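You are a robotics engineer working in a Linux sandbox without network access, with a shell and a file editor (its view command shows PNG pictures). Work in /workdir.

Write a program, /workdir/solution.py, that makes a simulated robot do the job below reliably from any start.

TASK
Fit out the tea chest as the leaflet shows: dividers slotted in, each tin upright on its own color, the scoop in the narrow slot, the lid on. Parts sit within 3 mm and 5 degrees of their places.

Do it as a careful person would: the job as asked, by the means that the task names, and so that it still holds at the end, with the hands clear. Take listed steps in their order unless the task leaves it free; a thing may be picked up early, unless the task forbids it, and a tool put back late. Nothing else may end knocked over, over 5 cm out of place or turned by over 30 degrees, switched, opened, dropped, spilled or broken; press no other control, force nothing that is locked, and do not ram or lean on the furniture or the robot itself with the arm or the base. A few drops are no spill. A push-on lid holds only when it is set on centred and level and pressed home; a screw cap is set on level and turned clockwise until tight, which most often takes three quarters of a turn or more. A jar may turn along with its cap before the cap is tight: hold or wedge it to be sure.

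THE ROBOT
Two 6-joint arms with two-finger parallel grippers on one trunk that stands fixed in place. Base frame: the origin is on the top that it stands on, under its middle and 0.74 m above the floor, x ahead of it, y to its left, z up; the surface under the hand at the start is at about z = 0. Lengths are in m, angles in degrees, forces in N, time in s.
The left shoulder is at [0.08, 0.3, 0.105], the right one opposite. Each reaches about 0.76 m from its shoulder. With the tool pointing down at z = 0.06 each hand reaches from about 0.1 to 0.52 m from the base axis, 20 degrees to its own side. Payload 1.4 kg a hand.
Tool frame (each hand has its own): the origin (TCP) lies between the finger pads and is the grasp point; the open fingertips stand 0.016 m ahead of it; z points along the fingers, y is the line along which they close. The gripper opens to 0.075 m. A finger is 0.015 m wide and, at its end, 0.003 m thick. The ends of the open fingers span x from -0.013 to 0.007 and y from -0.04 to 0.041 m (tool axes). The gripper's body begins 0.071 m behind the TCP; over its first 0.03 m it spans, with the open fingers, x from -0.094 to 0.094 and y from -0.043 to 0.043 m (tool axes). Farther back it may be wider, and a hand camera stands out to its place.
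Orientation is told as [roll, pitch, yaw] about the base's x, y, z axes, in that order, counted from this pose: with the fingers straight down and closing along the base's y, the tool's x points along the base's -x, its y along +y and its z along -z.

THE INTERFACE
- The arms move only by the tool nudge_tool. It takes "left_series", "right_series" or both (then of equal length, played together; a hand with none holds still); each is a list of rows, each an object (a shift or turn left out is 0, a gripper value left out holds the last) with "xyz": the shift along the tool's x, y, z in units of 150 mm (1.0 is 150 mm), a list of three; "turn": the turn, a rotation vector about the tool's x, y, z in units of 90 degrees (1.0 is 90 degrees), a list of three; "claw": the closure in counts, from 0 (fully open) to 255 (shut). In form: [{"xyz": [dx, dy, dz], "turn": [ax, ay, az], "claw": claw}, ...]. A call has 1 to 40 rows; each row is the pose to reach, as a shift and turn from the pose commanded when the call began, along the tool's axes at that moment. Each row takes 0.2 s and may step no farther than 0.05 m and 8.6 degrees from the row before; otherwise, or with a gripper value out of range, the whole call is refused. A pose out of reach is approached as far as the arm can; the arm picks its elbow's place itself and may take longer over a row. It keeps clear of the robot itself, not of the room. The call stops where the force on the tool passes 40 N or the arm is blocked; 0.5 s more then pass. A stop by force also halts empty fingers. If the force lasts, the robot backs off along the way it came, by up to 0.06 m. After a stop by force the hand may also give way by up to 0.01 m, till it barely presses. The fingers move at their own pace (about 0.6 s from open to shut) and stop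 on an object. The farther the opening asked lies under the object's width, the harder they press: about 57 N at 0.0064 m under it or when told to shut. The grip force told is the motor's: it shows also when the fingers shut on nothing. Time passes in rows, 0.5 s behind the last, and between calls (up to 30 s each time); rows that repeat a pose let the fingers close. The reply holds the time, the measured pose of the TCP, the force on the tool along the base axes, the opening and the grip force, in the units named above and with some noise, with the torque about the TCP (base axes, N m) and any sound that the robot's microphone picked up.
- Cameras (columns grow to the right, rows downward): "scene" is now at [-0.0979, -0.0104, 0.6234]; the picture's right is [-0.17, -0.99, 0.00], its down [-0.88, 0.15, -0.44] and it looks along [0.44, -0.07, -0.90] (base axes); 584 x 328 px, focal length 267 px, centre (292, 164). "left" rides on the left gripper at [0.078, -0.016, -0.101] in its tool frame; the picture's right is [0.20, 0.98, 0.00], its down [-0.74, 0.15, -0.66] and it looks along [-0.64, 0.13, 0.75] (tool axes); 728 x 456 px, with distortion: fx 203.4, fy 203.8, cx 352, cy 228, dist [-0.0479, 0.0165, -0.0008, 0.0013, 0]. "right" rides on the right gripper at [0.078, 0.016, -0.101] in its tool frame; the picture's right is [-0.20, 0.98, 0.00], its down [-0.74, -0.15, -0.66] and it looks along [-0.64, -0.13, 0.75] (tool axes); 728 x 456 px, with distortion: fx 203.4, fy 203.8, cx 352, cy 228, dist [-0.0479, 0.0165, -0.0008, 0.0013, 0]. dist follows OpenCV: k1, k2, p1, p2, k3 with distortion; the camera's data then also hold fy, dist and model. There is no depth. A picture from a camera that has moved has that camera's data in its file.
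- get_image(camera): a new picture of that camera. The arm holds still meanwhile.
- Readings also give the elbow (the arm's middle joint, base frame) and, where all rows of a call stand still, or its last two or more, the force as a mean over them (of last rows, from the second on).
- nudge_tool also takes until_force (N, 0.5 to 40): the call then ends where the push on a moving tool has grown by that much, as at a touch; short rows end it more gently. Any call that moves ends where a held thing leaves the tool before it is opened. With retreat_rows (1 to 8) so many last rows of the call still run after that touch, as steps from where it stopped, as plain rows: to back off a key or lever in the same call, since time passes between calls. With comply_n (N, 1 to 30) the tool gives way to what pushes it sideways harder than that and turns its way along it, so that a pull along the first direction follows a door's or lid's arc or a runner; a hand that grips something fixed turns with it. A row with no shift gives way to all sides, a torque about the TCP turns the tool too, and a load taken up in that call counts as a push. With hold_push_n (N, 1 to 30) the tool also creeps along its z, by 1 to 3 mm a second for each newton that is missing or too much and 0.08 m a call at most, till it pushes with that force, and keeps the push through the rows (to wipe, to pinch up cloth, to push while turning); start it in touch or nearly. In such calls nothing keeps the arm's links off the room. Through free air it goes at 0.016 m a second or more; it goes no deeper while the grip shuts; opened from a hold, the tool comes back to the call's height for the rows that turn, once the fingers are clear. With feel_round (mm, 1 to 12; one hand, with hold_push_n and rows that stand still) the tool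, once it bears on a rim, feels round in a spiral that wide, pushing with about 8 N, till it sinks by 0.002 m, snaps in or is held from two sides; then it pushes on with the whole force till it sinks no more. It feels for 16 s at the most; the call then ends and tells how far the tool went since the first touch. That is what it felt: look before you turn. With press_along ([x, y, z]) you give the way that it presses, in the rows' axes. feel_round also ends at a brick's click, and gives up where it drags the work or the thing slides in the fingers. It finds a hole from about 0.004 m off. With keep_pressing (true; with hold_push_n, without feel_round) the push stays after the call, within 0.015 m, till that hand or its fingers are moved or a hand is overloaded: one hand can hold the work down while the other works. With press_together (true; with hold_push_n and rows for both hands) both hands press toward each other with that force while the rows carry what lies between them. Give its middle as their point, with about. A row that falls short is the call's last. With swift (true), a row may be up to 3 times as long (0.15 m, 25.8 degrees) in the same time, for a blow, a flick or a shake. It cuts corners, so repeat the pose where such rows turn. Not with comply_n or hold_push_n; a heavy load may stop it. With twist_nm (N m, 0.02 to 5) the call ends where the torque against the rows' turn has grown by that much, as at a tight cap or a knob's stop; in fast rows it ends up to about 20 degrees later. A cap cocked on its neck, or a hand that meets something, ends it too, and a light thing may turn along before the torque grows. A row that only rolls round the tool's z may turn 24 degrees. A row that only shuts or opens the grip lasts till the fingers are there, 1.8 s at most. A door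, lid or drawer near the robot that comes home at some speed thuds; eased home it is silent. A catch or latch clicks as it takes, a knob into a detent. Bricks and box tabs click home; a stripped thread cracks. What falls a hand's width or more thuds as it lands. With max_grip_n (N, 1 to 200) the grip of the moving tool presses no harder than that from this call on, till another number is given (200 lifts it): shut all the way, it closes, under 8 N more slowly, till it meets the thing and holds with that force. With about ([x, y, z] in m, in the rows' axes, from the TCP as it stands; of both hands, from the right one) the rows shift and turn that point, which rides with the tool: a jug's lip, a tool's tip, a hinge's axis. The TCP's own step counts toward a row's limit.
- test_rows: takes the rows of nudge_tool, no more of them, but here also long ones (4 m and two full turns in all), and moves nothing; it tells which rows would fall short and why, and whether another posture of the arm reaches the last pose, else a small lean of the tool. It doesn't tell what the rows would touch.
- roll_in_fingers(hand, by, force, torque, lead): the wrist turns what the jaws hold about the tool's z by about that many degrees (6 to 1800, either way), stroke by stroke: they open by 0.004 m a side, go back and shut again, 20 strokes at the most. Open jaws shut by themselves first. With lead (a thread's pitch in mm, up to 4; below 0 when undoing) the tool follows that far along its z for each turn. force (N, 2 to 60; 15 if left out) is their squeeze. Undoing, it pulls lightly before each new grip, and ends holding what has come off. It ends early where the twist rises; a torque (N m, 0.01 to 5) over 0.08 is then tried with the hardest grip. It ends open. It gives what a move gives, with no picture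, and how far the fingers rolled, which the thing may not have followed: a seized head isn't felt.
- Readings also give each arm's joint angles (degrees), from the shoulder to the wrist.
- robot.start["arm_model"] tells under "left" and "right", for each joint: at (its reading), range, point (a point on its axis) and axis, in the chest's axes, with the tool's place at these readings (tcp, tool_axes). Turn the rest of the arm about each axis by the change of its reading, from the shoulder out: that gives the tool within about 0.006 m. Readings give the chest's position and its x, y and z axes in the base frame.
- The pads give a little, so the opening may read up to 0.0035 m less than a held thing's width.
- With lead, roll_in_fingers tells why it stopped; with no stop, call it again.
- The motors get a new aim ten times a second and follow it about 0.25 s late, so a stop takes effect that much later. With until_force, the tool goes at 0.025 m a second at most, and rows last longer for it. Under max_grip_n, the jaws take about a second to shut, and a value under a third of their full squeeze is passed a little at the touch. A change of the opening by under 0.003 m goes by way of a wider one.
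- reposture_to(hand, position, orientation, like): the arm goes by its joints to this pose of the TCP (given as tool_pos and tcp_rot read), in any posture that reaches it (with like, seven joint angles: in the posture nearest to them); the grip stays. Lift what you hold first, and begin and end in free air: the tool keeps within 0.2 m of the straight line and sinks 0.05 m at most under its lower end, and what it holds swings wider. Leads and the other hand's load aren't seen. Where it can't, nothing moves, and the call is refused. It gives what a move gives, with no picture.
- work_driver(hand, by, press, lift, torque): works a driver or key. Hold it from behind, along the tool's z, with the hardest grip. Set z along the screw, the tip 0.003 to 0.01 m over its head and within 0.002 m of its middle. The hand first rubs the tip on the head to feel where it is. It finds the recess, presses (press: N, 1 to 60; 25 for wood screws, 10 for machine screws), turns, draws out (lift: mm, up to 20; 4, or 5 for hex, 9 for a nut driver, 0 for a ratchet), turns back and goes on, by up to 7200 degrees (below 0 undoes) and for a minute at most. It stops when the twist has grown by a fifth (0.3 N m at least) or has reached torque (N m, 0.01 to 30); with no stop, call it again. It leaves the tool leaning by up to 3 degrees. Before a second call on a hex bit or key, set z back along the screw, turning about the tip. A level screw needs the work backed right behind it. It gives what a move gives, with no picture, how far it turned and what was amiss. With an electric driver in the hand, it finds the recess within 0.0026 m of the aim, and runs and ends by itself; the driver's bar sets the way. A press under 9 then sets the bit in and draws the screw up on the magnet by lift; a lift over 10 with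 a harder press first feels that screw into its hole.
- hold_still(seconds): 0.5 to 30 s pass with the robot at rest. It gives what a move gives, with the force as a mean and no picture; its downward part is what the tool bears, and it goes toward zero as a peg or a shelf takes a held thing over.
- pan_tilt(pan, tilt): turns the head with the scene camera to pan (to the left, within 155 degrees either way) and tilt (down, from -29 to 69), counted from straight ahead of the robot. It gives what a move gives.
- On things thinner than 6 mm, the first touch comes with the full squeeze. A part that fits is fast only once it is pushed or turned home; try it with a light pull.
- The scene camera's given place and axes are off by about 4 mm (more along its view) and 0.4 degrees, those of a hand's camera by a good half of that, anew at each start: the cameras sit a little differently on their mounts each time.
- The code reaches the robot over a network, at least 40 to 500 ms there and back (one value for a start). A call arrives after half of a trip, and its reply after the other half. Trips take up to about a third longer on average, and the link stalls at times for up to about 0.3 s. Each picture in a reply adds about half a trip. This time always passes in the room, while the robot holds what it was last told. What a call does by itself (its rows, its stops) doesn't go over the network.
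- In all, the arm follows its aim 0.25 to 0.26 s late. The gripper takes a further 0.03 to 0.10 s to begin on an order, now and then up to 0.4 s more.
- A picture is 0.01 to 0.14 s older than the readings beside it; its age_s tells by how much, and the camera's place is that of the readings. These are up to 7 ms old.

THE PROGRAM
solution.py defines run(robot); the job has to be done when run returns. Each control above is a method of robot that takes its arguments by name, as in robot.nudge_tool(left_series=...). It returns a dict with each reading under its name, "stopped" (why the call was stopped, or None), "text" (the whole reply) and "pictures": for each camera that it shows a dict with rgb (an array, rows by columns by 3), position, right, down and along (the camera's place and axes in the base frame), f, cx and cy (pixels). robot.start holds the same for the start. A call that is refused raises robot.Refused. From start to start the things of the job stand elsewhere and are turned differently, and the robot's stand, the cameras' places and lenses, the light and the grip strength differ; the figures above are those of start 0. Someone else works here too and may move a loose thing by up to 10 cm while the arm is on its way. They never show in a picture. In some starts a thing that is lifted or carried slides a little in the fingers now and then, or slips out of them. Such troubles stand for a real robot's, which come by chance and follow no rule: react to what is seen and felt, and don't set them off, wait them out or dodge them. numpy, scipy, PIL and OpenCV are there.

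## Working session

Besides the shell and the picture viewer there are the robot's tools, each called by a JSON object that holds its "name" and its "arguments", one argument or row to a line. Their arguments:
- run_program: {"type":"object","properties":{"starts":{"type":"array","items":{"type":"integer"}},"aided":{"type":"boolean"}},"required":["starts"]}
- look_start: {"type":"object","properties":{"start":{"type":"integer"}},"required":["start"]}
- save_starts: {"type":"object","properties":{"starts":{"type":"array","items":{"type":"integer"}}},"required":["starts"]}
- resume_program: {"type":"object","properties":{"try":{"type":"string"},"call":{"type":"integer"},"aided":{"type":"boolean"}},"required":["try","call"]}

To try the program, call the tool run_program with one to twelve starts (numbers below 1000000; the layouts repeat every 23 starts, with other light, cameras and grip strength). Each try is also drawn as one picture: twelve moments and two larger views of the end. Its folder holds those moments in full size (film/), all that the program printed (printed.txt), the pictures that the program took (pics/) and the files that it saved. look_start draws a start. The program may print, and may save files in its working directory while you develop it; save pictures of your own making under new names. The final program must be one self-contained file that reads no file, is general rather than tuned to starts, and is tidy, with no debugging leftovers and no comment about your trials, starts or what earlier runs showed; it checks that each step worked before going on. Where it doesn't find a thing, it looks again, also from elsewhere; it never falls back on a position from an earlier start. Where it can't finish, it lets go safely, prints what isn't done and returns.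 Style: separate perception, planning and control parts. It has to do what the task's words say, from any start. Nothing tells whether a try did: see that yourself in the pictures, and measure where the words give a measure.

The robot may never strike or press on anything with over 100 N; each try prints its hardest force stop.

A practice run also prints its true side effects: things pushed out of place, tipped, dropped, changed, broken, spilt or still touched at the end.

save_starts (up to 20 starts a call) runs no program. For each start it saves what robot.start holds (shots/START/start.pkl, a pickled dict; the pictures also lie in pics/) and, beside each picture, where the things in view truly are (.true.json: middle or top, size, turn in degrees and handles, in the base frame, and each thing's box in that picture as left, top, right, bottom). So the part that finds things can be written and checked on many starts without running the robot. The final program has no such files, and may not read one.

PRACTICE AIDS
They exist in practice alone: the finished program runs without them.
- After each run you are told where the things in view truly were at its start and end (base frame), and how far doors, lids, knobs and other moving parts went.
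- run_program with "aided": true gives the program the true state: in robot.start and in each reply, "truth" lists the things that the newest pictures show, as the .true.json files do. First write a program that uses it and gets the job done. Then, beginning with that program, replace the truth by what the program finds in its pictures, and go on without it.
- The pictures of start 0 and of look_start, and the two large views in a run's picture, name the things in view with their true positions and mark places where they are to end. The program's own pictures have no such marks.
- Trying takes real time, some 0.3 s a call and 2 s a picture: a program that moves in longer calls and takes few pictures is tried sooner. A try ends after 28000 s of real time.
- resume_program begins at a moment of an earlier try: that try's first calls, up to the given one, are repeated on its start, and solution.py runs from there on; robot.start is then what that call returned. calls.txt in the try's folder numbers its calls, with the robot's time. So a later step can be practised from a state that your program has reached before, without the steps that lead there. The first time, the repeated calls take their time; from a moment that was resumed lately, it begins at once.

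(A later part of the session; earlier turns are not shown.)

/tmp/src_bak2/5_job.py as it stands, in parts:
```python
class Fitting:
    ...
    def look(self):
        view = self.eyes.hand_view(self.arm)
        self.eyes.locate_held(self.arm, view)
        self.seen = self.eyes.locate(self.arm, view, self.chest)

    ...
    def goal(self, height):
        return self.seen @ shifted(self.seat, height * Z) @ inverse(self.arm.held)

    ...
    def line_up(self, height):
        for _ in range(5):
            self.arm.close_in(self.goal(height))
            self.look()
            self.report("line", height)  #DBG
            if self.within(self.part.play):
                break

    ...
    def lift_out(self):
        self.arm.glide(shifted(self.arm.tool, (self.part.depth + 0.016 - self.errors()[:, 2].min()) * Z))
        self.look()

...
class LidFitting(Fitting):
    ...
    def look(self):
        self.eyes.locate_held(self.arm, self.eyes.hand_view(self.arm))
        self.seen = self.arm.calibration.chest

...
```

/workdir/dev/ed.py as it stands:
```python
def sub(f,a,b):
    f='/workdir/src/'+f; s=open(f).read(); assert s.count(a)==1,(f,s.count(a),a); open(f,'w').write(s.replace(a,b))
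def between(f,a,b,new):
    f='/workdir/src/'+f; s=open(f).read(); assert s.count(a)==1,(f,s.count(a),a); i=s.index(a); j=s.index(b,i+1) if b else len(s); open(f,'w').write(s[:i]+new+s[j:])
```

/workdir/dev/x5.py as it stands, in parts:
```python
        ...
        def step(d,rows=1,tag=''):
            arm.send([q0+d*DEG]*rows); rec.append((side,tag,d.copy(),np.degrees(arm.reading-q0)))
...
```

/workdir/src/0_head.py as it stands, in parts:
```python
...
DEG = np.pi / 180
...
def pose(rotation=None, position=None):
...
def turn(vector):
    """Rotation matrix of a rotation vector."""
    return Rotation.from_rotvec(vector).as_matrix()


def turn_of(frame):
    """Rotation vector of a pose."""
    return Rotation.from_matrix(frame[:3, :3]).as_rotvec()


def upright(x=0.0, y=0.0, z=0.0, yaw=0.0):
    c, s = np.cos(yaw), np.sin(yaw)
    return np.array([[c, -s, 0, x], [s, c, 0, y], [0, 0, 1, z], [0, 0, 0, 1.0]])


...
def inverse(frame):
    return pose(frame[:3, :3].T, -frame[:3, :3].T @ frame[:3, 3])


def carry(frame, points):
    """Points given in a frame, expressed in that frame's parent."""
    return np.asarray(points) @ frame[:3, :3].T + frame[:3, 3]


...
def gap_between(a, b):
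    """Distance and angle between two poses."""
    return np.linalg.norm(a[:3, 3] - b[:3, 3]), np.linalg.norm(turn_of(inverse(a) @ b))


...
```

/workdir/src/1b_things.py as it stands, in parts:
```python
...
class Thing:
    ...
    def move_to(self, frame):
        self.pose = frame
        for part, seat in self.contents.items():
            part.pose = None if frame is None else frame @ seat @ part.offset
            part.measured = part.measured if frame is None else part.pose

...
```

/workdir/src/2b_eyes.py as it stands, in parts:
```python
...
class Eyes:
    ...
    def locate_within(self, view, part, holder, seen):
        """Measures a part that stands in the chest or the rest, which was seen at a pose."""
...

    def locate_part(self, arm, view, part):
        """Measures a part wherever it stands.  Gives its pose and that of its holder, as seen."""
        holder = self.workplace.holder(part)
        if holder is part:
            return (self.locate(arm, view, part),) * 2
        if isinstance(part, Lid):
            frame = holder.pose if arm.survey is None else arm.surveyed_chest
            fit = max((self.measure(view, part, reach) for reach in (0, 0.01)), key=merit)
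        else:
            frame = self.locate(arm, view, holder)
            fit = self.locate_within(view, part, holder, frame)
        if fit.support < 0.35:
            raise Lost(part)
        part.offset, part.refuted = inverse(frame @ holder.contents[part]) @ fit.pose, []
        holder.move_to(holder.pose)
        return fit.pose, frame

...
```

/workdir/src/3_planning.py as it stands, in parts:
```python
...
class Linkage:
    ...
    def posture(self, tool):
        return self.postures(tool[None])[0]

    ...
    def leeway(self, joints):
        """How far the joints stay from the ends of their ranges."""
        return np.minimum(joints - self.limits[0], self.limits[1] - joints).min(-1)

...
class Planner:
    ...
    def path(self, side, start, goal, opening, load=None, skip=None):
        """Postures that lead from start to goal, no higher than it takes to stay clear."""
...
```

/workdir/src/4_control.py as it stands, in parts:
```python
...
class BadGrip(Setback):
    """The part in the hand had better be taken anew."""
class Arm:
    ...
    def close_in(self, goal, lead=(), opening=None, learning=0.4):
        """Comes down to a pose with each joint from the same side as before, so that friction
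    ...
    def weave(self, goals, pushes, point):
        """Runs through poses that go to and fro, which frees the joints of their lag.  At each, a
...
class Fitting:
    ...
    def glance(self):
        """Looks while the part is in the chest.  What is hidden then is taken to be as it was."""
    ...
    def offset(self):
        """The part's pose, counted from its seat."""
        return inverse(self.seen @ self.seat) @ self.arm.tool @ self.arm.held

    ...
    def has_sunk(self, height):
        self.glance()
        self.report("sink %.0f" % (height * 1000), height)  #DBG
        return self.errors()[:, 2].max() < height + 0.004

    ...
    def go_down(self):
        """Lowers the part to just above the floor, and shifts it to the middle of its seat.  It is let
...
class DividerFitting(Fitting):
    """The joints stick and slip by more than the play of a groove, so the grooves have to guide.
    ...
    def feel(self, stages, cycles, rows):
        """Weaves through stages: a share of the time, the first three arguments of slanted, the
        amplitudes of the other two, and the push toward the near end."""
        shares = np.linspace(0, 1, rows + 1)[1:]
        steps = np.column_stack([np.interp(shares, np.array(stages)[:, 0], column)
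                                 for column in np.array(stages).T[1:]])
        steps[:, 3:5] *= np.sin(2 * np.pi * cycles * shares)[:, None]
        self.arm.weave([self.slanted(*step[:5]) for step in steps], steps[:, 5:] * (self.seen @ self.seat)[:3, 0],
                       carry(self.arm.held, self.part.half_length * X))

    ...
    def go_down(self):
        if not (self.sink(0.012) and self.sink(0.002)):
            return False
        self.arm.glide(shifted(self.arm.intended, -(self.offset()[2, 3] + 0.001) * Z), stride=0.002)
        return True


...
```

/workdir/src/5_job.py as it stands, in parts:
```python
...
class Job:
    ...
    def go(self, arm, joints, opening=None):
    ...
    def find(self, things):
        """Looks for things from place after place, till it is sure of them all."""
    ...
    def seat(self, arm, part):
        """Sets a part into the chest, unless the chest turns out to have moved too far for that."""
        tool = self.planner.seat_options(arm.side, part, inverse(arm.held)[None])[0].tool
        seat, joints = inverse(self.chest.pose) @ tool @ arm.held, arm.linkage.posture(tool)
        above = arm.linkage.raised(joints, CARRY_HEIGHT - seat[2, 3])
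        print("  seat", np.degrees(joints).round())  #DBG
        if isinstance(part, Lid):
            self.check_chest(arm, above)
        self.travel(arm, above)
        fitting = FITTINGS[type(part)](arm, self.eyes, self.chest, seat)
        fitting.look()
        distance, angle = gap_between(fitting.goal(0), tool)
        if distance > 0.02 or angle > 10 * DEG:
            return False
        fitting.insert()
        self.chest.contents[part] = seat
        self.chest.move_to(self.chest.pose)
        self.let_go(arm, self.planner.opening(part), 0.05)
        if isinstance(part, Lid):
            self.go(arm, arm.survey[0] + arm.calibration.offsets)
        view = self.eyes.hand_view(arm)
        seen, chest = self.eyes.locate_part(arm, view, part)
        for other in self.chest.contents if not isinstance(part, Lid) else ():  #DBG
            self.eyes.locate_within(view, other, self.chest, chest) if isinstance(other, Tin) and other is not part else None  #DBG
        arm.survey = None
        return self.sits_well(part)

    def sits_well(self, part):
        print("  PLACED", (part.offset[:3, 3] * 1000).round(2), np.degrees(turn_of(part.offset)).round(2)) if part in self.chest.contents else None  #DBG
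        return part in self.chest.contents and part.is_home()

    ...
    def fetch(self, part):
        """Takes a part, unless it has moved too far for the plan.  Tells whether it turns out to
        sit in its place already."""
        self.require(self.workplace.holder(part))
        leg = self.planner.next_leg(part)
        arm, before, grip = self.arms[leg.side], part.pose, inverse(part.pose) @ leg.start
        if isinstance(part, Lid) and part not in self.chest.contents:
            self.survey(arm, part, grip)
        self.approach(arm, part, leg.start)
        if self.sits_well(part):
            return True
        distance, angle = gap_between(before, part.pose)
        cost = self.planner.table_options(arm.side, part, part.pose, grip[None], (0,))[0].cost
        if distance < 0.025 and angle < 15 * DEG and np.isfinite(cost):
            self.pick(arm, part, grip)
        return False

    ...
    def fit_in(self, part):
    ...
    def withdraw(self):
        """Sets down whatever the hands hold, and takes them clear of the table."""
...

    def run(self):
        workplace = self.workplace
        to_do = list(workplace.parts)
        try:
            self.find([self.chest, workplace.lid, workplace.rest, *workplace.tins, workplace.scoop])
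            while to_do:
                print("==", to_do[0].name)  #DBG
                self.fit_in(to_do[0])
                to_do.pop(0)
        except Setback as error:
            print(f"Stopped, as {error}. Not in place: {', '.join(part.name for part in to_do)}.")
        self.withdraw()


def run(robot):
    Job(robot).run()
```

```bash
cd /workdir/dev; python3 - <<'E'
from ed import *
sub('2b_eyes.py','''    def locate_part(self, arm, view, part):
''','''    def check_tins(self, view, seen):
        """Measures the tins that show well in the chest, as the fingers may have pushed them aside."""
        chest = self.workplace.chest
        for tin in chest.tins:
            fit = self.locate_within(view, tin, chest, seen)
            if fit.support > 0.6 and fit.points > 30:
                tin.offset = inverse(seen @ chest.contents[tin]) @ fit.pose
        chest.move_to(chest.pose)

    def locate_part(self, arm, view, part):
''')
sub('5_job.py','''        seen, chest = self.eyes.locate_part(arm, view, part)
        for other in self.chest.contents if not isinstance(part, Lid) else ():  #DBG
            self.eyes.locate_within(view, other, self.chest, chest) if isinstance(other, Tin) and other is not part else None  #DBG
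        arm.survey = None
        return self.sits_well(part)

    def sits_well(self, part):
        print("  PLACED", (part.offset[:3, 3] * 1000).round(2), np.degrees(turn_of(part.offset)).round(2)) if part in self.chest.contents else None  #DBG
''','''        _, chest = self.eyes.locate_part(arm, view, part)
        if not isinstance(part, Lid):
            self.eyes.check_tins(view, chest)
        arm.survey = None
        part.tolerance += 0.0002      # so that it isn't set anew for ever
        print("  PLACED", (part.offset[:3, 3] * 1000).round(2), np.degrees(turn_of(part.offset)).round(2))  #DBG
        return self.sits_well(part)

    def sits_well(self, part):
''')
sub('5_job.py','''        if self.sits_well(part):
            return True
''','''        print("  RECHECK", (part.offset[:3, 3] * 1000).round(2), np.degrees(turn_of(part.offset)).round(2)) if part in self.chest.contents else None  #DBG
        if self.sits_well(part):
            return True
''')
between('5_job.py','''    def run(self):
        workplace = self.workplace
''','''

def run(robot):''','''    def to_do(self):
        return [part for part in self.workplace.parts if not self.sits_well(part)]

    def run(self):
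        workplace = self.workplace
        try:
            self.find([self.chest, workplace.lid, workplace.rest, *workplace.tins, workplace.scoop])
            for _ in range(3 * len(workplace.parts)):
                if self.to_do():
                    print("==", self.to_do()[0].name)  #DBG
                    self.fit_in(self.to_do()[0])
        except Setback as error:
            print(f"Stopped, as {error}.")
        self.withdraw()
        if self.to_do():
            print(f"Not in place: {', '.join(part.name for part in self.to_do())}.")
''')
E
cat > exp_div.py <<'E'
"""experiment: variants of the divider's entry"""
import debug, lib
from lib import *
def slanted(self, near, far, along=0.0, across=0.0, wag=0.0, roll=0.0):
    half = self.part.half_length
    slant = pose(turn(np.arcsin((far - near) / (2 * half)) * Y), [half + along, across, self.part.depth + near])
    return (self.seen @ self.seat @ upright(half) @ upright(yaw=wag / (2*half)) @ upright(-half) @ slant @ upright(-half) @ pose(turn(roll*X)) @ inverse(self.arm.held))
def feel(self, stages, cycles, rows, sign=1):
    shares = np.linspace(0, 1, rows + 1)[1:]
    steps = np.column_stack([np.interp(shares, np.array(stages)[:, 0], column) for column in np.array(stages).T[1:]])
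    steps[:, 3:5] *= sign*np.sin(2 * np.pi * cycles * shares)[:, None]
    self.arm.weave([slanted(self,*step[:5],step[6]) for step in steps], steps[:, 5:6] * (self.seen @ self.seat)[:3, 0], carry(self.arm.held, self.part.half_length * X))
def flip(self):
    self.seat=self.seat@upright(yaw=np.pi); self.arm.held=self.arm.held@upright(yaw=np.pi)
def lee(self): return np.degrees(self.arm.linkage.leeway(self.arm.linkage.posture(slanted(self,0.006,0.024,-0.007))))
def attempt(self,v,sign):
    dip,back,push=0.008,0.007,1.35
    self.line_up(lambda: slanted(self,0.006, 0.024, -back))
    if v['n']==0:
        feel(self,[(0.0, 0.006, 0.024, -back, 0, 0, 0,0), (0.15, -dip, 0.012, -back, 0, 0, 0,0),(0.35, -dip, 0.012, 0, 0.002, 0, 0.3 * push,0), (0.8, -dip, 0.012, 0, 0.009, 0, push,0),(0.95, -dip, 0.012, 0, 0, 0, push,0)], 4, 40,sign)
    else:
        feel(self,[(0.0, 0.006, 0.024, -back, 0, 0, 0,0), (0.15, -dip, 0.012, -back, 0, 0, 0,0),(0.3, -dip, 0.012, 0, 0.006, 0, 0.5 * push,0), (0.55, -dip, 0.012, 0, 0.01, 0, 0.7*push,0),(0.8, -dip, 0.012, 0, 0.008, 0, push,0),(0.95, -dip, 0.012, 0, 0, 0, push,0)], 3, 40,sign)
    self.glance()
    near = carry(self.offset(), self.part.half_length * X) - self.part.half_length * X
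    print("   near end", (near * 1000).round(1), np.degrees(turn_of(self.offset())).round(1))
    if abs(near[0])>0.0028 or near[2] > self.part.depth - 0.003: return 'N'
    w,r=v['w'],v['r']*DEG
    if v['f']==0:
        feel(self,[(0.0, -dip, 0.012, 0, 0, 0, push,0), (0.15, -dip, 0.002, 0, 0, 0.002, push,0),(0.75, -dip, -0.004, 0, 0, 0.0052, push,0), (0.95, -0.008, -0.008, 0, 0, 0, 0,0)], 4, 40,sign)
    else:
        feel(self,[(0.0, -dip, 0.012, 0, 0, 0, push,0), (0.1, -dip, 0.003, 0, 0, w, push,r),(0.8, -dip, -0.004, 0, 0, w, push,r), (0.95, -0.008, -0.007, 0, 0, 0, 0,0)], v['c'], v['rows'],sign)
    return '+' if self.has_sunk(self.part.depth - 0.008) else 'F'
V={'A':dict(n=0,f=0,w=0,r=0),'B':dict(n=1,f=1,w=0.007,r=0,c=3,rows=40),'C':dict(n=1,f=1,w=0.006,r=0,c=4,rows=80),'D':dict(n=0,f=1,w=0.007,r=4,c=3,rows=40)}
def insert(self):
    self.arm.close_in(self.goal(self.part.depth + 0.022)); self.look()
    n=(16 if self.part.name.startswith('long') else 8) if not getattr(self.part,'tested',0) else 0
    self.part.tested=1
    for k in range(n+6):
        name='ABCD'[k%4] if k<n else 'CBD'[k%3]
        if k%4==0: flip(self)
        if lee(self)<2: flip(self)
        c0=self.chest.pose; l=lee(self)
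        r=attempt(self,V[name],1 if k%16<8 else -1)
        print('RESULT',self.part.name[:5],name,r,'cam' if self.arm.held[0,0]>0 else 'REV',round(l),'chest',round(gap_between(c0,self.chest.pose)[0]*1000,1),round(gap_between(c0,self.chest.pose)[1]/DEG,1))
        if k>=n and r=='+' and self.go_down(): return
        self.lift_out()
    raise BadGrip('no')
def main(robot):
    DividerFitting.insert=insert
    job=Job(robot); w=job.workplace
    job.find([job.chest,w.lid,w.rest,*w.tins,w.scoop])
    for p in w.dividers[:2]:
        print('==',p.name); job.fit_in(p)
E
cat > ../solution.py <<'E'
import sys; sys.path.insert(0,'/workdir/dev')
import debug, exp_div
def run(robot): debug.go(robot, exp_div.main)
E
python3 -c "import exp_div"; python3 -c "print([(s,s%23) for s in (116,123,125,126,133,136,139,149,156,159,118,131)])"
```

```text
[(116, 1), (123, 8), (125, 10), (126, 11), (133, 18), (136, 21), (139, 1), (149, 11), (156, 18), (159, 21), (118, 3), (131, 16)]
```

```bash
cd /workdir/dev; sed -i "s/'B':dict(n=1,f=1,w=0.007/'B':dict(n=1,f=1,w=0.009/; s/'C':dict(n=1,f=1,w=0.006/'C':dict(n=1,f=1,w=0.007/" exp_div.py; grep -n "^V=" exp_div.py
```

```text
33:V={'A':dict(n=0,f=0,w=0,r=0),'B':dict(n=1,f=1,w=0.009,r=0,c=3,rows=40),'C':dict(n=1,f=1,w=0.007,r=0,c=4,rows=80),'D':dict(n=0,f=1,w=0.007,r=4,c=3,rows=40)}
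```

{"name": "run_program", "arguments": {
  "starts": [116,123,126,133,136,149,156,159],
  "aided": true
}}

```text
start 116: the program ran to its end; ended at 1210 s after 435 calls; force stops 0; side effects: none; picture: runs/042_start116/film.png
truly, at the start (base frame, m): tea chest middle [0.378, 0.193, 0.023], turned -163.0 degrees; long divider middle [0.2, -0.03, 0.027], turned -83.0 degrees; short divider middle [0.164, -0.035, 0.027], turned -83.0 degrees; short divider middle [0.128, -0.039, 0.027], turned -83.0 degrees; red tea tin middle [0.193, 0.261, 0.03], turned -175.0 degrees; green tea tin middle [0.379, 0.578, 0.03], turned 77.0 degrees; blue tea tin middle [0.342, 0.44, 0.03], turned -100.0 degrees; yellow tea tin middle [0.599, 0.603, 0.03], turned -95.0 degrees; purple tea tin middle [0.218, 0.432, 0.03], turned -173.0 degrees; black tea tin middle [0.439, 0.371, 0.03], turned 112.0 degrees; tea scoop middle [0.134, 0.517, 0.009], turned 4.0 degrees; tea chest lid middle [0.491, -0.091, 0.032], turned -90.0 degrees; candelabra arm middle [0.349, -0.416, 0.051], turned 0.0 degrees; candelabra arm middle [0.349, -0.463, 0.051], turned 0.0 degrees; small tier middle [0.255, 0.71, 0.017], turned -90.0 degrees; candelabra arm middle [0.349, -0.51, 0.051], turned 0.0 degrees
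truly, at the end (base frame, m): tea chest middle [0.382, 0.209, 0.023], turned -158.0 degrees; long divider middle [0.39, 0.189, 0.027], turned 22.0 degrees; short divider middle [0.417, 0.199, 0.027], turned -69.0 degrees; short divider middle [0.129, -0.039, 0.027], turned -83.0 degrees; red tea tin middle [0.193, 0.261, 0.03], turned -175.0 degrees; purple tea tin middle [0.218, 0.432, 0.03], turned -173.0 degrees; black tea tin middle [0.439, 0.371, 0.03], turned 112.0 degrees; tea chest lid middle [0.491, -0.091, 0.032], turned -90.0 degrees; leaflet middle [0.611, 0.245, 0.133], turned -91.0 degrees; divider rest middle [0.165, -0.035, 0.01], turned -83.0 degrees

start 123: the program ran to its end; ended at 796 s after 275 calls; force stops 0; side effects: none; picture: runs/042_start123/film.png
truly, at the start (base frame, m): tea chest middle [0.261, -0.021, 0.023], turned 83.0 degrees; long divider middle [0.247, -0.229, 0.027], turned -94.0 degrees; short divider middle [0.211, -0.227, 0.027], turned -94.0 degrees; short divider middle [0.175, -0.224, 0.027], turned -94.0 degrees; red tea tin middle [0.424, 0.084, 0.03], turned -6.0 degrees; green tea tin middle [0.392, 0.223, 0.03], turned 75.0 degrees; blue tea tin middle [0.445, -0.11, 0.03], turned -131.0 degrees; yellow tea tin middle [0.207, 0.186, 0.03], turned 43.0 degrees; purple tea tin middle [0.477, 0.357, 0.03], turned 39.0 degrees; black tea tin middle [0.359, 0.387, 0.03], turned -110.0 degrees; tea scoop middle [0.208, 0.311, 0.009], turned 33.0 degrees; tea chest lid middle [0.435, -0.335, 0.032], turned 65.0 degrees; divider rest middle [0.211, -0.227, 0.01], turned -94.0 degrees; large tier middle [0.42, 0.52, 0.017], turned -90.0 degrees; small tier middle [0.255, 0.51, 0.017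], turned -90.0 degrees; candelabra arm middle [0.349, -0.616, 0.051], turned 0.0 degrees
truly, at the end (base frame, m): tea chest middle [0.261, -0.015, 0.023], turned 83.0 degrees; long divider middle [0.239, -0.012, 0.027], turned -97.0 degrees; short divider middle [0.235, -0.04, 0.027], turned 173.0 degrees; short divider middle [0.178, -0.224, 0.027], turned -95.0 degrees; red tea tin middle [0.424, 0.084, 0.03], turned -6.0 degrees; green tea tin middle [0.392, 0.223, 0.03], turned 75.0 degrees; blue tea tin middle [0.445, -0.11, 0.03], turned -131.0 degrees; yellow tea tin middle [0.207, 0.186, 0.03], turned 43.0 degrees; purple tea tin middle [0.477, 0.357, 0.03], turned 39.0 degrees; black tea tin middle [0.359, 0.387, 0.03], turned -110.0 degrees; tea scoop middle [0.208, 0.311, 0.009], turned 33.0 degrees; tea chest lid middle [0.435, -0.335, 0.032], turned 65.0 degrees; divider rest middle [0.214, -0.227, 0.01], turned -94.0 degrees; leaflet middle [0.619, 0.02, 0.133], turned -90.0 degrees

start 126: the program ran to its end; ended at 879 s after 311 calls; force stops 0; side effects: none; picture: runs/042_start126/film.png
truly, at the start (base frame, m): tea chest middle [0.384, -0.01, 0.023], turned 89.0 degrees; long divider middle [0.255, -0.186, 0.027], turned -83.0 degrees; short divider middle [0.219, -0.191, 0.027], turned -83.0 degrees; short divider middle [0.183, -0.195, 0.027], turned -83.0 degrees; red tea tin middle [0.522, 0.348, 0.03], turned -175.0 degrees; green tea tin middle [0.152, 0.201, 0.03], turned -144.0 degrees; blue tea tin middle [0.213, 0.05, 0.03], turned 110.0 degrees; yellow tea tin middle [0.43, 0.354, 0.03], turned 46.0 degrees; purple tea tin middle [0.399, 0.272, 0.03], turned 74.0 degrees; black tea tin middle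 [0.397, 0.198, 0.03], turned -101.0 degrees; tea scoop middle [0.279, 0.19, 0.009], turned -118.0 degrees; tea chest lid middle [0.478, -0.354, 0.032], turned -172.0 degrees; divider rest middle [0.219, -0.191, 0.01], turned -83.0 degrees; large tier middle [0.42, 0.52, 0.017], turned -90.0 degrees; small tier middle [0.255, 0.51, 0.017], turned -90.0 degrees; candelabra arm middle [0.349, -0.616, 0.051], turned 0.0 degrees
truly, at the end (base frame, m): tea chest middle [0.383, -0.007, 0.023], turned 91.0 degrees; long divider middle [0.36, -0.007, 0.027], turned -89.0 degrees; short divider middle [0.361, -0.036, 0.027], turned -179.0 degrees; short divider middle [0.186, -0.195, 0.027], turned -84.0 degrees; red tea tin middle [0.522, 0.348, 0.03], turned -175.0 degrees; green tea tin middle [0.152, 0.201, 0.03], turned -144.0 degrees; blue tea tin middle [0.213, 0.05, 0.03], turned 110.0 degrees; yellow tea tin middle [0.43, 0.354, 0.03], turned 46.0 degrees; purple tea tin middle [0.399, 0.272, 0.03], turned 74.0 degrees; black tea tin middle [0.397, 0.198, 0.03], turned -101.0 degrees; tea scoop middle [0.279, 0.19, 0.009], turned -118.0 degrees; tea chest lid middle [0.478, -0.354, 0.032], turned -172.0 degrees; leaflet middle [0.604, 0.008, 0.133], turned -93.0 degrees; divider rest middle [0.222, -0.191, 0.01], turned -84.0 degrees

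start 133: the program ran to its end; ended at 780 s after 270 calls; force stops 2, the hardest at 48 N; side effects: none; picture: runs/042_start133/film.png
truly, at the start (base frame, m): tea chest middle [0.36, 0.035, 0.023], turned -103.0 degrees; long divider middle [0.205, -0.154, 0.027], turned -93.0 degrees; short divider middle [0.169, -0.152, 0.027], turned -93.0 degrees; short divider middle [0.133, -0.15, 0.027], turned -93.0 degrees; red tea tin middle [0.369, 0.255, 0.03], turned 52.0 degrees; green tea tin middle [0.538, 0.311, 0.03], turned 2.0 degrees; blue tea tin middle [0.158, -0.041, 0.03], turned 3.0 degrees; yellow tea tin middle [0.324, 0.38, 0.03], turned -47.0 degrees; purple tea tin middle [0.134, 0.133, 0.03], turned -6.0 degrees; black tea tin middle [0.447, 0.268, 0.03], turned -176.0 degrees; tea scoop middle [0.24, 0.224, 0.009], turned -176.0 degrees; tea chest lid middle [0.404, -0.221, 0.032], turned -86.0 degrees; large tier middle [0.42, 0.52, 0.017], turned -90.0 degrees; small tier middle [0.255, 0.51, 0.017], turned -90.0 degrees; divider rest middle [0.169, -0.152, 0.01], turned -93.0 degrees; candelabra arm middle [0.349, -0.616, 0.051], turned 0.0 degrees
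truly, at the end (base frame, m): tea chest middle [0.373, 0.027, 0.023], turned -105.0 degrees; long divider middle [0.394, 0.022, 0.027], turned -105.0 degrees; short divider middle [0.402, 0.05, 0.027], turned -15.0 degrees; short divider middle [0.136, -0.15, 0.027], turned -93.0 degrees; red tea tin middle [0.369, 0.255, 0.03], turned 52.0 degrees; green tea tin middle [0.538, 0.311, 0.03], turned 2.0 degrees; blue tea tin middle [0.158, -0.041, 0.03], turned 3.0 degrees; purple tea tin middle [0.134, 0.133, 0.03], turned -6.0 degrees; black tea tin middle [0.447, 0.268, 0.03], turned -176.0 degrees; tea scoop middle [0.24, 0.224, 0.009], turned -176.0 degrees; tea chest lid middle [0.404, -0.221, 0.032], turned -86.0 degrees; leaflet middle [0.619, 0.02, 0.133], turned -90.0 degrees; divider rest middle [0.172, -0.152, 0.01], turned -93.0 degrees

start 136: the program ran to its end; ended at 1526 s after 620 calls; force stops 1, the hardest at 44 N; side effects: none; picture: runs/042_start136/film.png
truly, at the start (base frame, m): tea chest middle [0.223, 0.115, 0.023], turned -144.0 degrees; long divider middle [0.289, -0.158, 0.027], turned -86.0 degrees; short divider middle [0.253, -0.161, 0.027], turned -86.0 degrees; short divider middle [0.217, -0.164, 0.027], turned -86.0 degrees; red tea tin middle [0.333, 0.489, 0.03], turned -109.0 degrees; green tea tin middle [0.359, 0.327, 0.03], turned -158.0 degrees; blue tea tin middle [0.223, 0.338, 0.03], turned 135.0 degrees; yellow tea tin middle [0.463, 0.316, 0.03], turned -127.0 degrees; purple tea tin middle [0.418, 0.417, 0.03], turned -91.0 degrees; black tea tin middle [0.433, 0.08, 0.03], turned 172.0 degrees; tea chest lid middle [0.467, -0.223, 0.032], turned -14.0 degrees; candelabra arm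 middle [0.349, -0.516, 0.051], turned 0.0 degrees; divider rest middle [0.253, -0.161, 0.01], turned -86.0 degrees; leaflet middle [0.619, 0.12, 0.133], turned -90.0 degrees; candelabra arm middle [0.349, -0.563, 0.051], turned 0.0 degrees; candelabra arm middle [0.349, -0.61, 0.051], turned 0.0 degrees
truly, at the end (base frame, m): tea chest middle [0.213, 0.111, 0.023], turned -146.0 degrees; long divider middle [0.225, 0.093, 0.027], turned -146.0 degrees; short divider middle [0.339, -0.125, 0.008], turned -146.0 degrees; short divider middle [0.223, -0.162, 0.027], turned -88.0 degrees; red tea tin middle [0.333, 0.489, 0.03], turned -109.0 degrees; green tea tin middle [0.359, 0.327, 0.03], turned -158.0 degrees; blue tea tin middle [0.223, 0.338, 0.03], turned 135.0 degrees; yellow tea tin middle [0.463, 0.316, 0.03], turned -127.0 degrees; purple tea tin middle [0.418, 0.417, 0.03], turned -91.0 degrees; black tea tin middle [0.433, 0.08, 0.03], turned 172.0 degrees; tea scoop middle [0.176, 0.415, 0.009], turned -180.0 degrees; tea chest lid middle [0.467, -0.223, 0.032], turned -14.0 degrees; divider rest middle [0.258, -0.161, 0.01], turned -88.0 degrees; candelabra arm middle [0.349, -0.516, 0.051], turned 0.0 degrees

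start 149: the program ran to its end; ended at 809 s after 312 calls; force stops 1, the hardest at 50 N; side effects: none; picture: runs/042_start149/film.png
truly, at the start (base frame, m): tea chest middle [0.384, -0.01, 0.023], turned 89.0 degrees; long divider middle [0.255, -0.186, 0.027], turned -83.0 degrees; short divider middle [0.219, -0.191, 0.027], turned -83.0 degrees; short divider middle [0.183, -0.195, 0.027], turned -83.0 degrees; red tea tin middle [0.522, 0.348, 0.03], turned -175.0 degrees; green tea tin middle [0.152, 0.201, 0.03], turned -144.0 degrees; blue tea tin middle [0.213, 0.05, 0.03], turned 110.0 degrees; yellow tea tin middle [0.43, 0.354, 0.03], turned 46.0 degrees; purple tea tin middle [0.399, 0.272, 0.03], turned 74.0 degrees; black tea tin middle [0.397, 0.198, 0.03], turned -101.0 degrees; tea scoop middle [0.279, 0.19, 0.009], turned -118.0 degrees; tea chest lid middle [0.478, -0.354, 0.032], turned -172.0 degrees; divider rest middle [0.219, -0.191, 0.01], turned -83.0 degrees; large tier middle [0.42, 0.52, 0.017], turned -90.0 degrees; small tier middle [0.255, 0.51, 0.017], turned -90.0 degrees; candelabra arm middle [0.349, -0.616, 0.051], turned 0.0 degrees
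truly, at the end (base frame, m): tea chest middle [0.376, -0.019, 0.023], turned 91.0 degrees; long divider middle [0.354, -0.02, 0.027], turned -89.0 degrees; short divider middle [0.355, -0.048, 0.027], turned -179.0 degrees; short divider middle [0.184, -0.195, 0.027], turned -83.0 degrees; red tea tin middle [0.522, 0.348, 0.03], turned -175.0 degrees; green tea tin middle [0.152, 0.201, 0.03], turned -144.0 degrees; blue tea tin middle [0.213, 0.05, 0.03], turned 110.0 degrees; yellow tea tin middle [0.43, 0.354, 0.03], turned 46.0 degrees; purple tea tin middle [0.399, 0.272, 0.03], turned 74.0 degrees; black tea tin middle [0.397, 0.198, 0.03], turned -101.0 degrees; tea scoop middle [0.279, 0.19, 0.009], turned -118.0 degrees; tea chest lid middle [0.478, -0.354, 0.032], turned -172.0 degrees; divider rest middle [0.22, -0.191, 0.01], turned -83.0 degrees; leaflet middle [0.604, 0.008, 0.133], turned -93.0 degrees

start 156: the program ran to its end; ended at 982 s after 356 calls; force stops 1, the hardest at 48 N; side effects: none; picture: runs/042_start156/film.png
truly, at the start (base frame, m): tea chest middle [0.36, 0.035, 0.023], turned -103.0 degrees; long divider middle [0.205, -0.154, 0.027], turned -93.0 degrees; short divider middle [0.169, -0.152, 0.027], turned -93.0 degrees; short divider middle [0.133, -0.15, 0.027], turned -93.0 degrees; red tea tin middle [0.369, 0.255, 0.03], turned 52.0 degrees; green tea tin middle [0.538, 0.311, 0.03], turned 2.0 degrees; blue tea tin middle [0.158, -0.041, 0.03], turned 3.0 degrees; yellow tea tin middle [0.324, 0.38, 0.03], turned -47.0 degrees; purple tea tin middle [0.134, 0.133, 0.03], turned -6.0 degrees; black tea tin middle [0.447, 0.268, 0.03], turned -176.0 degrees; tea scoop middle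 [0.24, 0.224, 0.009], turned -176.0 degrees; tea chest lid middle [0.404, -0.221, 0.032], turned -86.0 degrees; large tier middle [0.42, 0.52, 0.017], turned -90.0 degrees; small tier middle [0.255, 0.51, 0.017], turned -90.0 degrees; divider rest middle [0.169, -0.152, 0.01], turned -93.0 degrees; candelabra arm middle [0.349, -0.616, 0.051], turned 0.0 degrees
truly, at the end (base frame, m): tea chest middle [0.375, 0.028, 0.023], turned -103.0 degrees; long divider middle [0.397, 0.023, 0.027], turned -103.0 degrees; short divider middle [0.403, 0.051, 0.027], turned -13.0 degrees; short divider middle [0.138, -0.151, 0.027], turned -93.0 degrees; red tea tin middle [0.369, 0.255, 0.03], turned 52.0 degrees; green tea tin middle [0.538, 0.311, 0.03], turned 2.0 degrees; blue tea tin middle [0.158, -0.041, 0.03], turned 3.0 degrees; purple tea tin middle [0.134, 0.133, 0.03], turned -6.0 degrees; black tea tin middle [0.447, 0.268, 0.03], turned -176.0 degrees; tea scoop middle [0.24, 0.224, 0.009], turned -176.0 degrees; tea chest lid middle [0.404, -0.221, 0.032], turned -86.0 degrees; leaflet middle [0.619, 0.02, 0.133], turned -90.0 degrees; divider rest middle [0.173, -0.153, 0.01], turned -93.0 degrees

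start 159: the program ran to its end; ended at 991 s after 363 calls; force stops 1, the hardest at 50 N; side effects: none; picture: runs/042_start159/film.png
truly, at the start (base frame, m): tea chest middle [0.223, 0.115, 0.023], turned -144.0 degrees; long divider middle [0.289, -0.158, 0.027], turned -86.0 degrees; short divider middle [0.253, -0.161, 0.027], turned -86.0 degrees; short divider middle [0.217, -0.164, 0.027], turned -86.0 degrees; red tea tin middle [0.333, 0.489, 0.03], turned -109.0 degrees; green tea tin middle [0.359, 0.327, 0.03], turned -158.0 degrees; blue tea tin middle [0.223, 0.338, 0.03], turned 135.0 degrees; yellow tea tin middle [0.463, 0.316, 0.03], turned -127.0 degrees; purple tea tin middle [0.418, 0.417, 0.03], turned -91.0 degrees; black tea tin middle [0.433, 0.08, 0.03], turned 172.0 degrees; tea chest lid middle [0.467, -0.223, 0.032], turned -14.0 degrees; candelabra arm middle [0.349, -0.516, 0.051], turned 0.0 degrees; divider rest middle [0.253, -0.161, 0.01], turned -86.0 degrees; leaflet middle [0.619, 0.12, 0.133], turned -90.0 degrees; candelabra arm middle [0.349, -0.563, 0.051], turned 0.0 degrees; candelabra arm middle [0.349, -0.61, 0.051], turned 0.0 degrees
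truly, at the end (base frame, m): tea chest middle [0.221, 0.107, 0.023], turned -145.0 degrees; long divider middle [0.234, 0.089, 0.027], turned -145.0 degrees; short divider middle [0.257, 0.105, 0.027], turned -55.0 degrees; short divider middle [0.219, -0.163, 0.027], turned -85.0 degrees; red tea tin middle [0.333, 0.489, 0.03], turned -109.0 degrees; green tea tin middle [0.359, 0.327, 0.03], turned -158.0 degrees; blue tea tin middle [0.223, 0.338, 0.03], turned 135.0 degrees; yellow tea tin middle [0.463, 0.316, 0.03], turned -127.0 degrees; purple tea tin middle [0.418, 0.417, 0.03], turned -91.0 degrees; black tea tin middle [0.433, 0.08, 0.03], turned 172.0 degrees; tea scoop middle [0.176, 0.415, 0.009], turned -180.0 degrees; tea chest lid middle [0.467, -0.223, 0.032], turned -14.0 degrees; divider rest middle [0.255, -0.16, 0.01], turned -86.0 degrees; leaflet middle [0.619, 0.12, 0.133], turned -90.0 degrees
```

```bash
cd /workdir/dev; cat > t51.py <<'E'
import glob,sys,re,collections
tot=collections.defaultdict(str)
for d in sorted(glob.glob(f'/workdir/runs/{sys.argv[1]}*')):
    s=''
    for l in open(d+'/trace.txt'):
        if l.startswith('  seat'): s+='\n    '+l.strip()[4:]+' '
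        if 'SETBACK' in l: s+=' {'+l.strip()[8:50]+'} '
        if 'CLIPPED' in l: s+='^'
        if l.startswith('RESULT'):
            t=l.split(); s+=f"{t[2]}{t[3]}{t[4][0]}{'!' if float(t[7])>2 or float(t[8])>1 else ''} "; tot[t[1],t[2],t[4]]+=t[3]
    print(d.split('/')[-1],s)
for k in sorted(tot): print(k,{c:tot[k].count(c) for c in '+NF'})
E
python3 t51.py 042
```

```text
042_start116 
     [-16.  29.  89.  61.  -1. -32.] A+c B+c CFc D+c AFR B+R! C+R! DFR A+c B+c C+c D+c A+R B+R! C+R! DFR BFc DFc CFc BFc DFR! CFR!  {no} 
     [-18.  20. 100.  50.  -7. -36.] 
     [-14.  29.  88.  62.  -0. -34.] CNc! BNc! DNc! CNc! B+R D+R  {no} 
     [-18.  20.  99.  51.  -7. -38.] C+c B+c 
     [-21.  31.  85.  60.   4.  49.] A+c B+c C+c D+c A+R B+R C+R D+R D+c 
042_start123 
     [ 61.  28.  90.  64.   0. -23.] A+R B+R C+R D+R! A+c! B+c CFc D+c A+R! B+R! C+R! D+R! A+c B+c C+c D+c B+R 
     [ 48.  20. 102.  58.   0.  55.] AFR B+R C+R D+R A+c B+c C+c D+c D+R 
042_start126 
     [ 47.  37.  73.  65.  -4. -41.] A+R BFR! C+R! D+R! A+c B+c! C+c! DFc AFc ^BNc! ^CNc ^D+c! ^AFc ^BFc ^CFc ^D+c ^B+c! ^^ {the divider rest isn't where it was} 
     [37. 38. 73. 64.  3. 36.] A+c B+c C+c D+c A+R B+R C+R D+R D+c 
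042_start133 
     [ 47.  43.  63.  63.  -6. -29.] AFc! BFc CFc ^D+c ^AFc! ^B+c ^CFc ^DFc ^^ {the right arm was stopped: stopped in row } ^
     [ 45.  45.  63.  62.  -7. -36.] ^^ {the right arm was stopped: stopped in row } ^
     [ 45.  44.  64.  62.  -7. -35.] C+c! 
     [-34.  37.  78.  54.  -5. -23.] A+c BFc C+c D+c A+R! B+R! C+R! DNR! D+c 
042_start136 
     [66. 41. 68. 66.  3. 29.] A+c! BFc CFc D+c AFc B+c C+c D+c A+c B+c CFc D+c AFc B+c CFc DFc ^BFc ^DFc ^CFc ^^BFc ^ {the right arm was stopped: stopped in row } ^
     [66. 42. 67. 66.  4. 31.] CNc BNc DNc C+c! 
     [ 69.  43.  63.  66. -10. -53.] ANc! BNc! CNc! DNc! ANc! BNc! CNc! DNc! DNc! CNc! BNc! DNc! CNc! BNc!  {no} 
     [ 69.  46.  62.  66.  -9. -56.] CNc! BNc! DNc! CNc! BNc! DNc!  {no} 
     [ 69.  45.  63.  65. -10. -56.] CNc BNc DNc CNc BNc DNc  {no}  {the first short divider isn't where it was}  {the fingers missed the first short divider} 
042_start149 
     [ 47.  35.  77.  64.  -3. -41.] A+R B+R! C+R D+R! AFc B+c CFc DFc! AFc B+c C+c D+c! A+c B+c! CFc ^DFc ^BFc ^^^ {the right arm was stopped: stopped in row } 
     [ 45.  37.  75.  64.  -4. -45.] C+c! 
     [35. 36. 77. 61.  3. 33.] ANc BNc! CNc! DNc! ANc! BFc CNc! DNc! D+c! 
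042_start156 
     [ 46.  45.  60.  65.  -6. -30.] AFc! B+c CFc DFc AFc ^BFc ^CFc ^DFc ^AFc! ^B+c ^C+c ^DFc ^AFc ^BFc ^^ {the right arm was stopped: stopped in row } ^
     [ 45.  45.  64.  62.  -7. -36.] CNc! BNc! DNc! CNc! B+R! 
     [-33.  36.  80.  53.  -6. -24.] ^AFc! BFc C+c D+c A+R! B+R! CFR! D+R! DFc! C+c 
042_start159 
     [65. 42. 67. 66.  3. 29.] AFc B+c! CFc D+c AFc B+c CFc D+c AFc B+c CFc D+c AFc BFc CFc DFc ^^^^^ {the right arm was stopped: stopped in row } 
     [64. 47. 59. 73.  0. 30.] 
     [66. 40. 70. 64.  3. 31.] CNc B+c 
     [ 68.  45.  62.  66. -10. -55.] ANc B+c! C+c! D+c! ANR! BNR! CNR! DNc! DNc! C+c! 
('first', 'A', 'REV') {'+': 4, 'N': 1, 'F': 1}
('first', 'A', 'cam') {'+': 4, 'N': 5, 'F': 1}
('first', 'B', 'REV') {'+': 5, 'N': 1, 'F': 0}
('first', 'B', 'cam') {'+': 4, 'N': 9, 'F': 3}
('first', 'C', 'REV') {'+': 4, 'N': 1, 'F': 1}
('first', 'C', 'cam') {'+': 8, 'N': 10, 'F': 0}
('first', 'D', 'REV') {'+': 5, 'N': 1, 'F': 0}
('first', 'D', 'cam') {'+': 10, 'N': 12, 'F': 1}
('long', 'A', 'REV') {'+': 5, 'N': 0, 'F': 1}
('long', 'A', 'cam') {'+': 8, 'N': 0, 'F': 16}
('long', 'B', 'REV') {'+': 8, 'N': 0, 'F': 1}
('long', 'B', 'cam') {'+': 20, 'N': 4, 'F': 11}
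('long', 'C', 'REV') {'+': 6, 'N': 0, 'F': 1}
('long', 'C', 'cam') {'+': 10, 'N': 7, 'F': 18}
('long', 'D', 'REV') {'+': 5, 'N': 0, 'F': 3}
('long', 'D', 'cam') {'+': 14, 'N': 3, 'F': 11}
```

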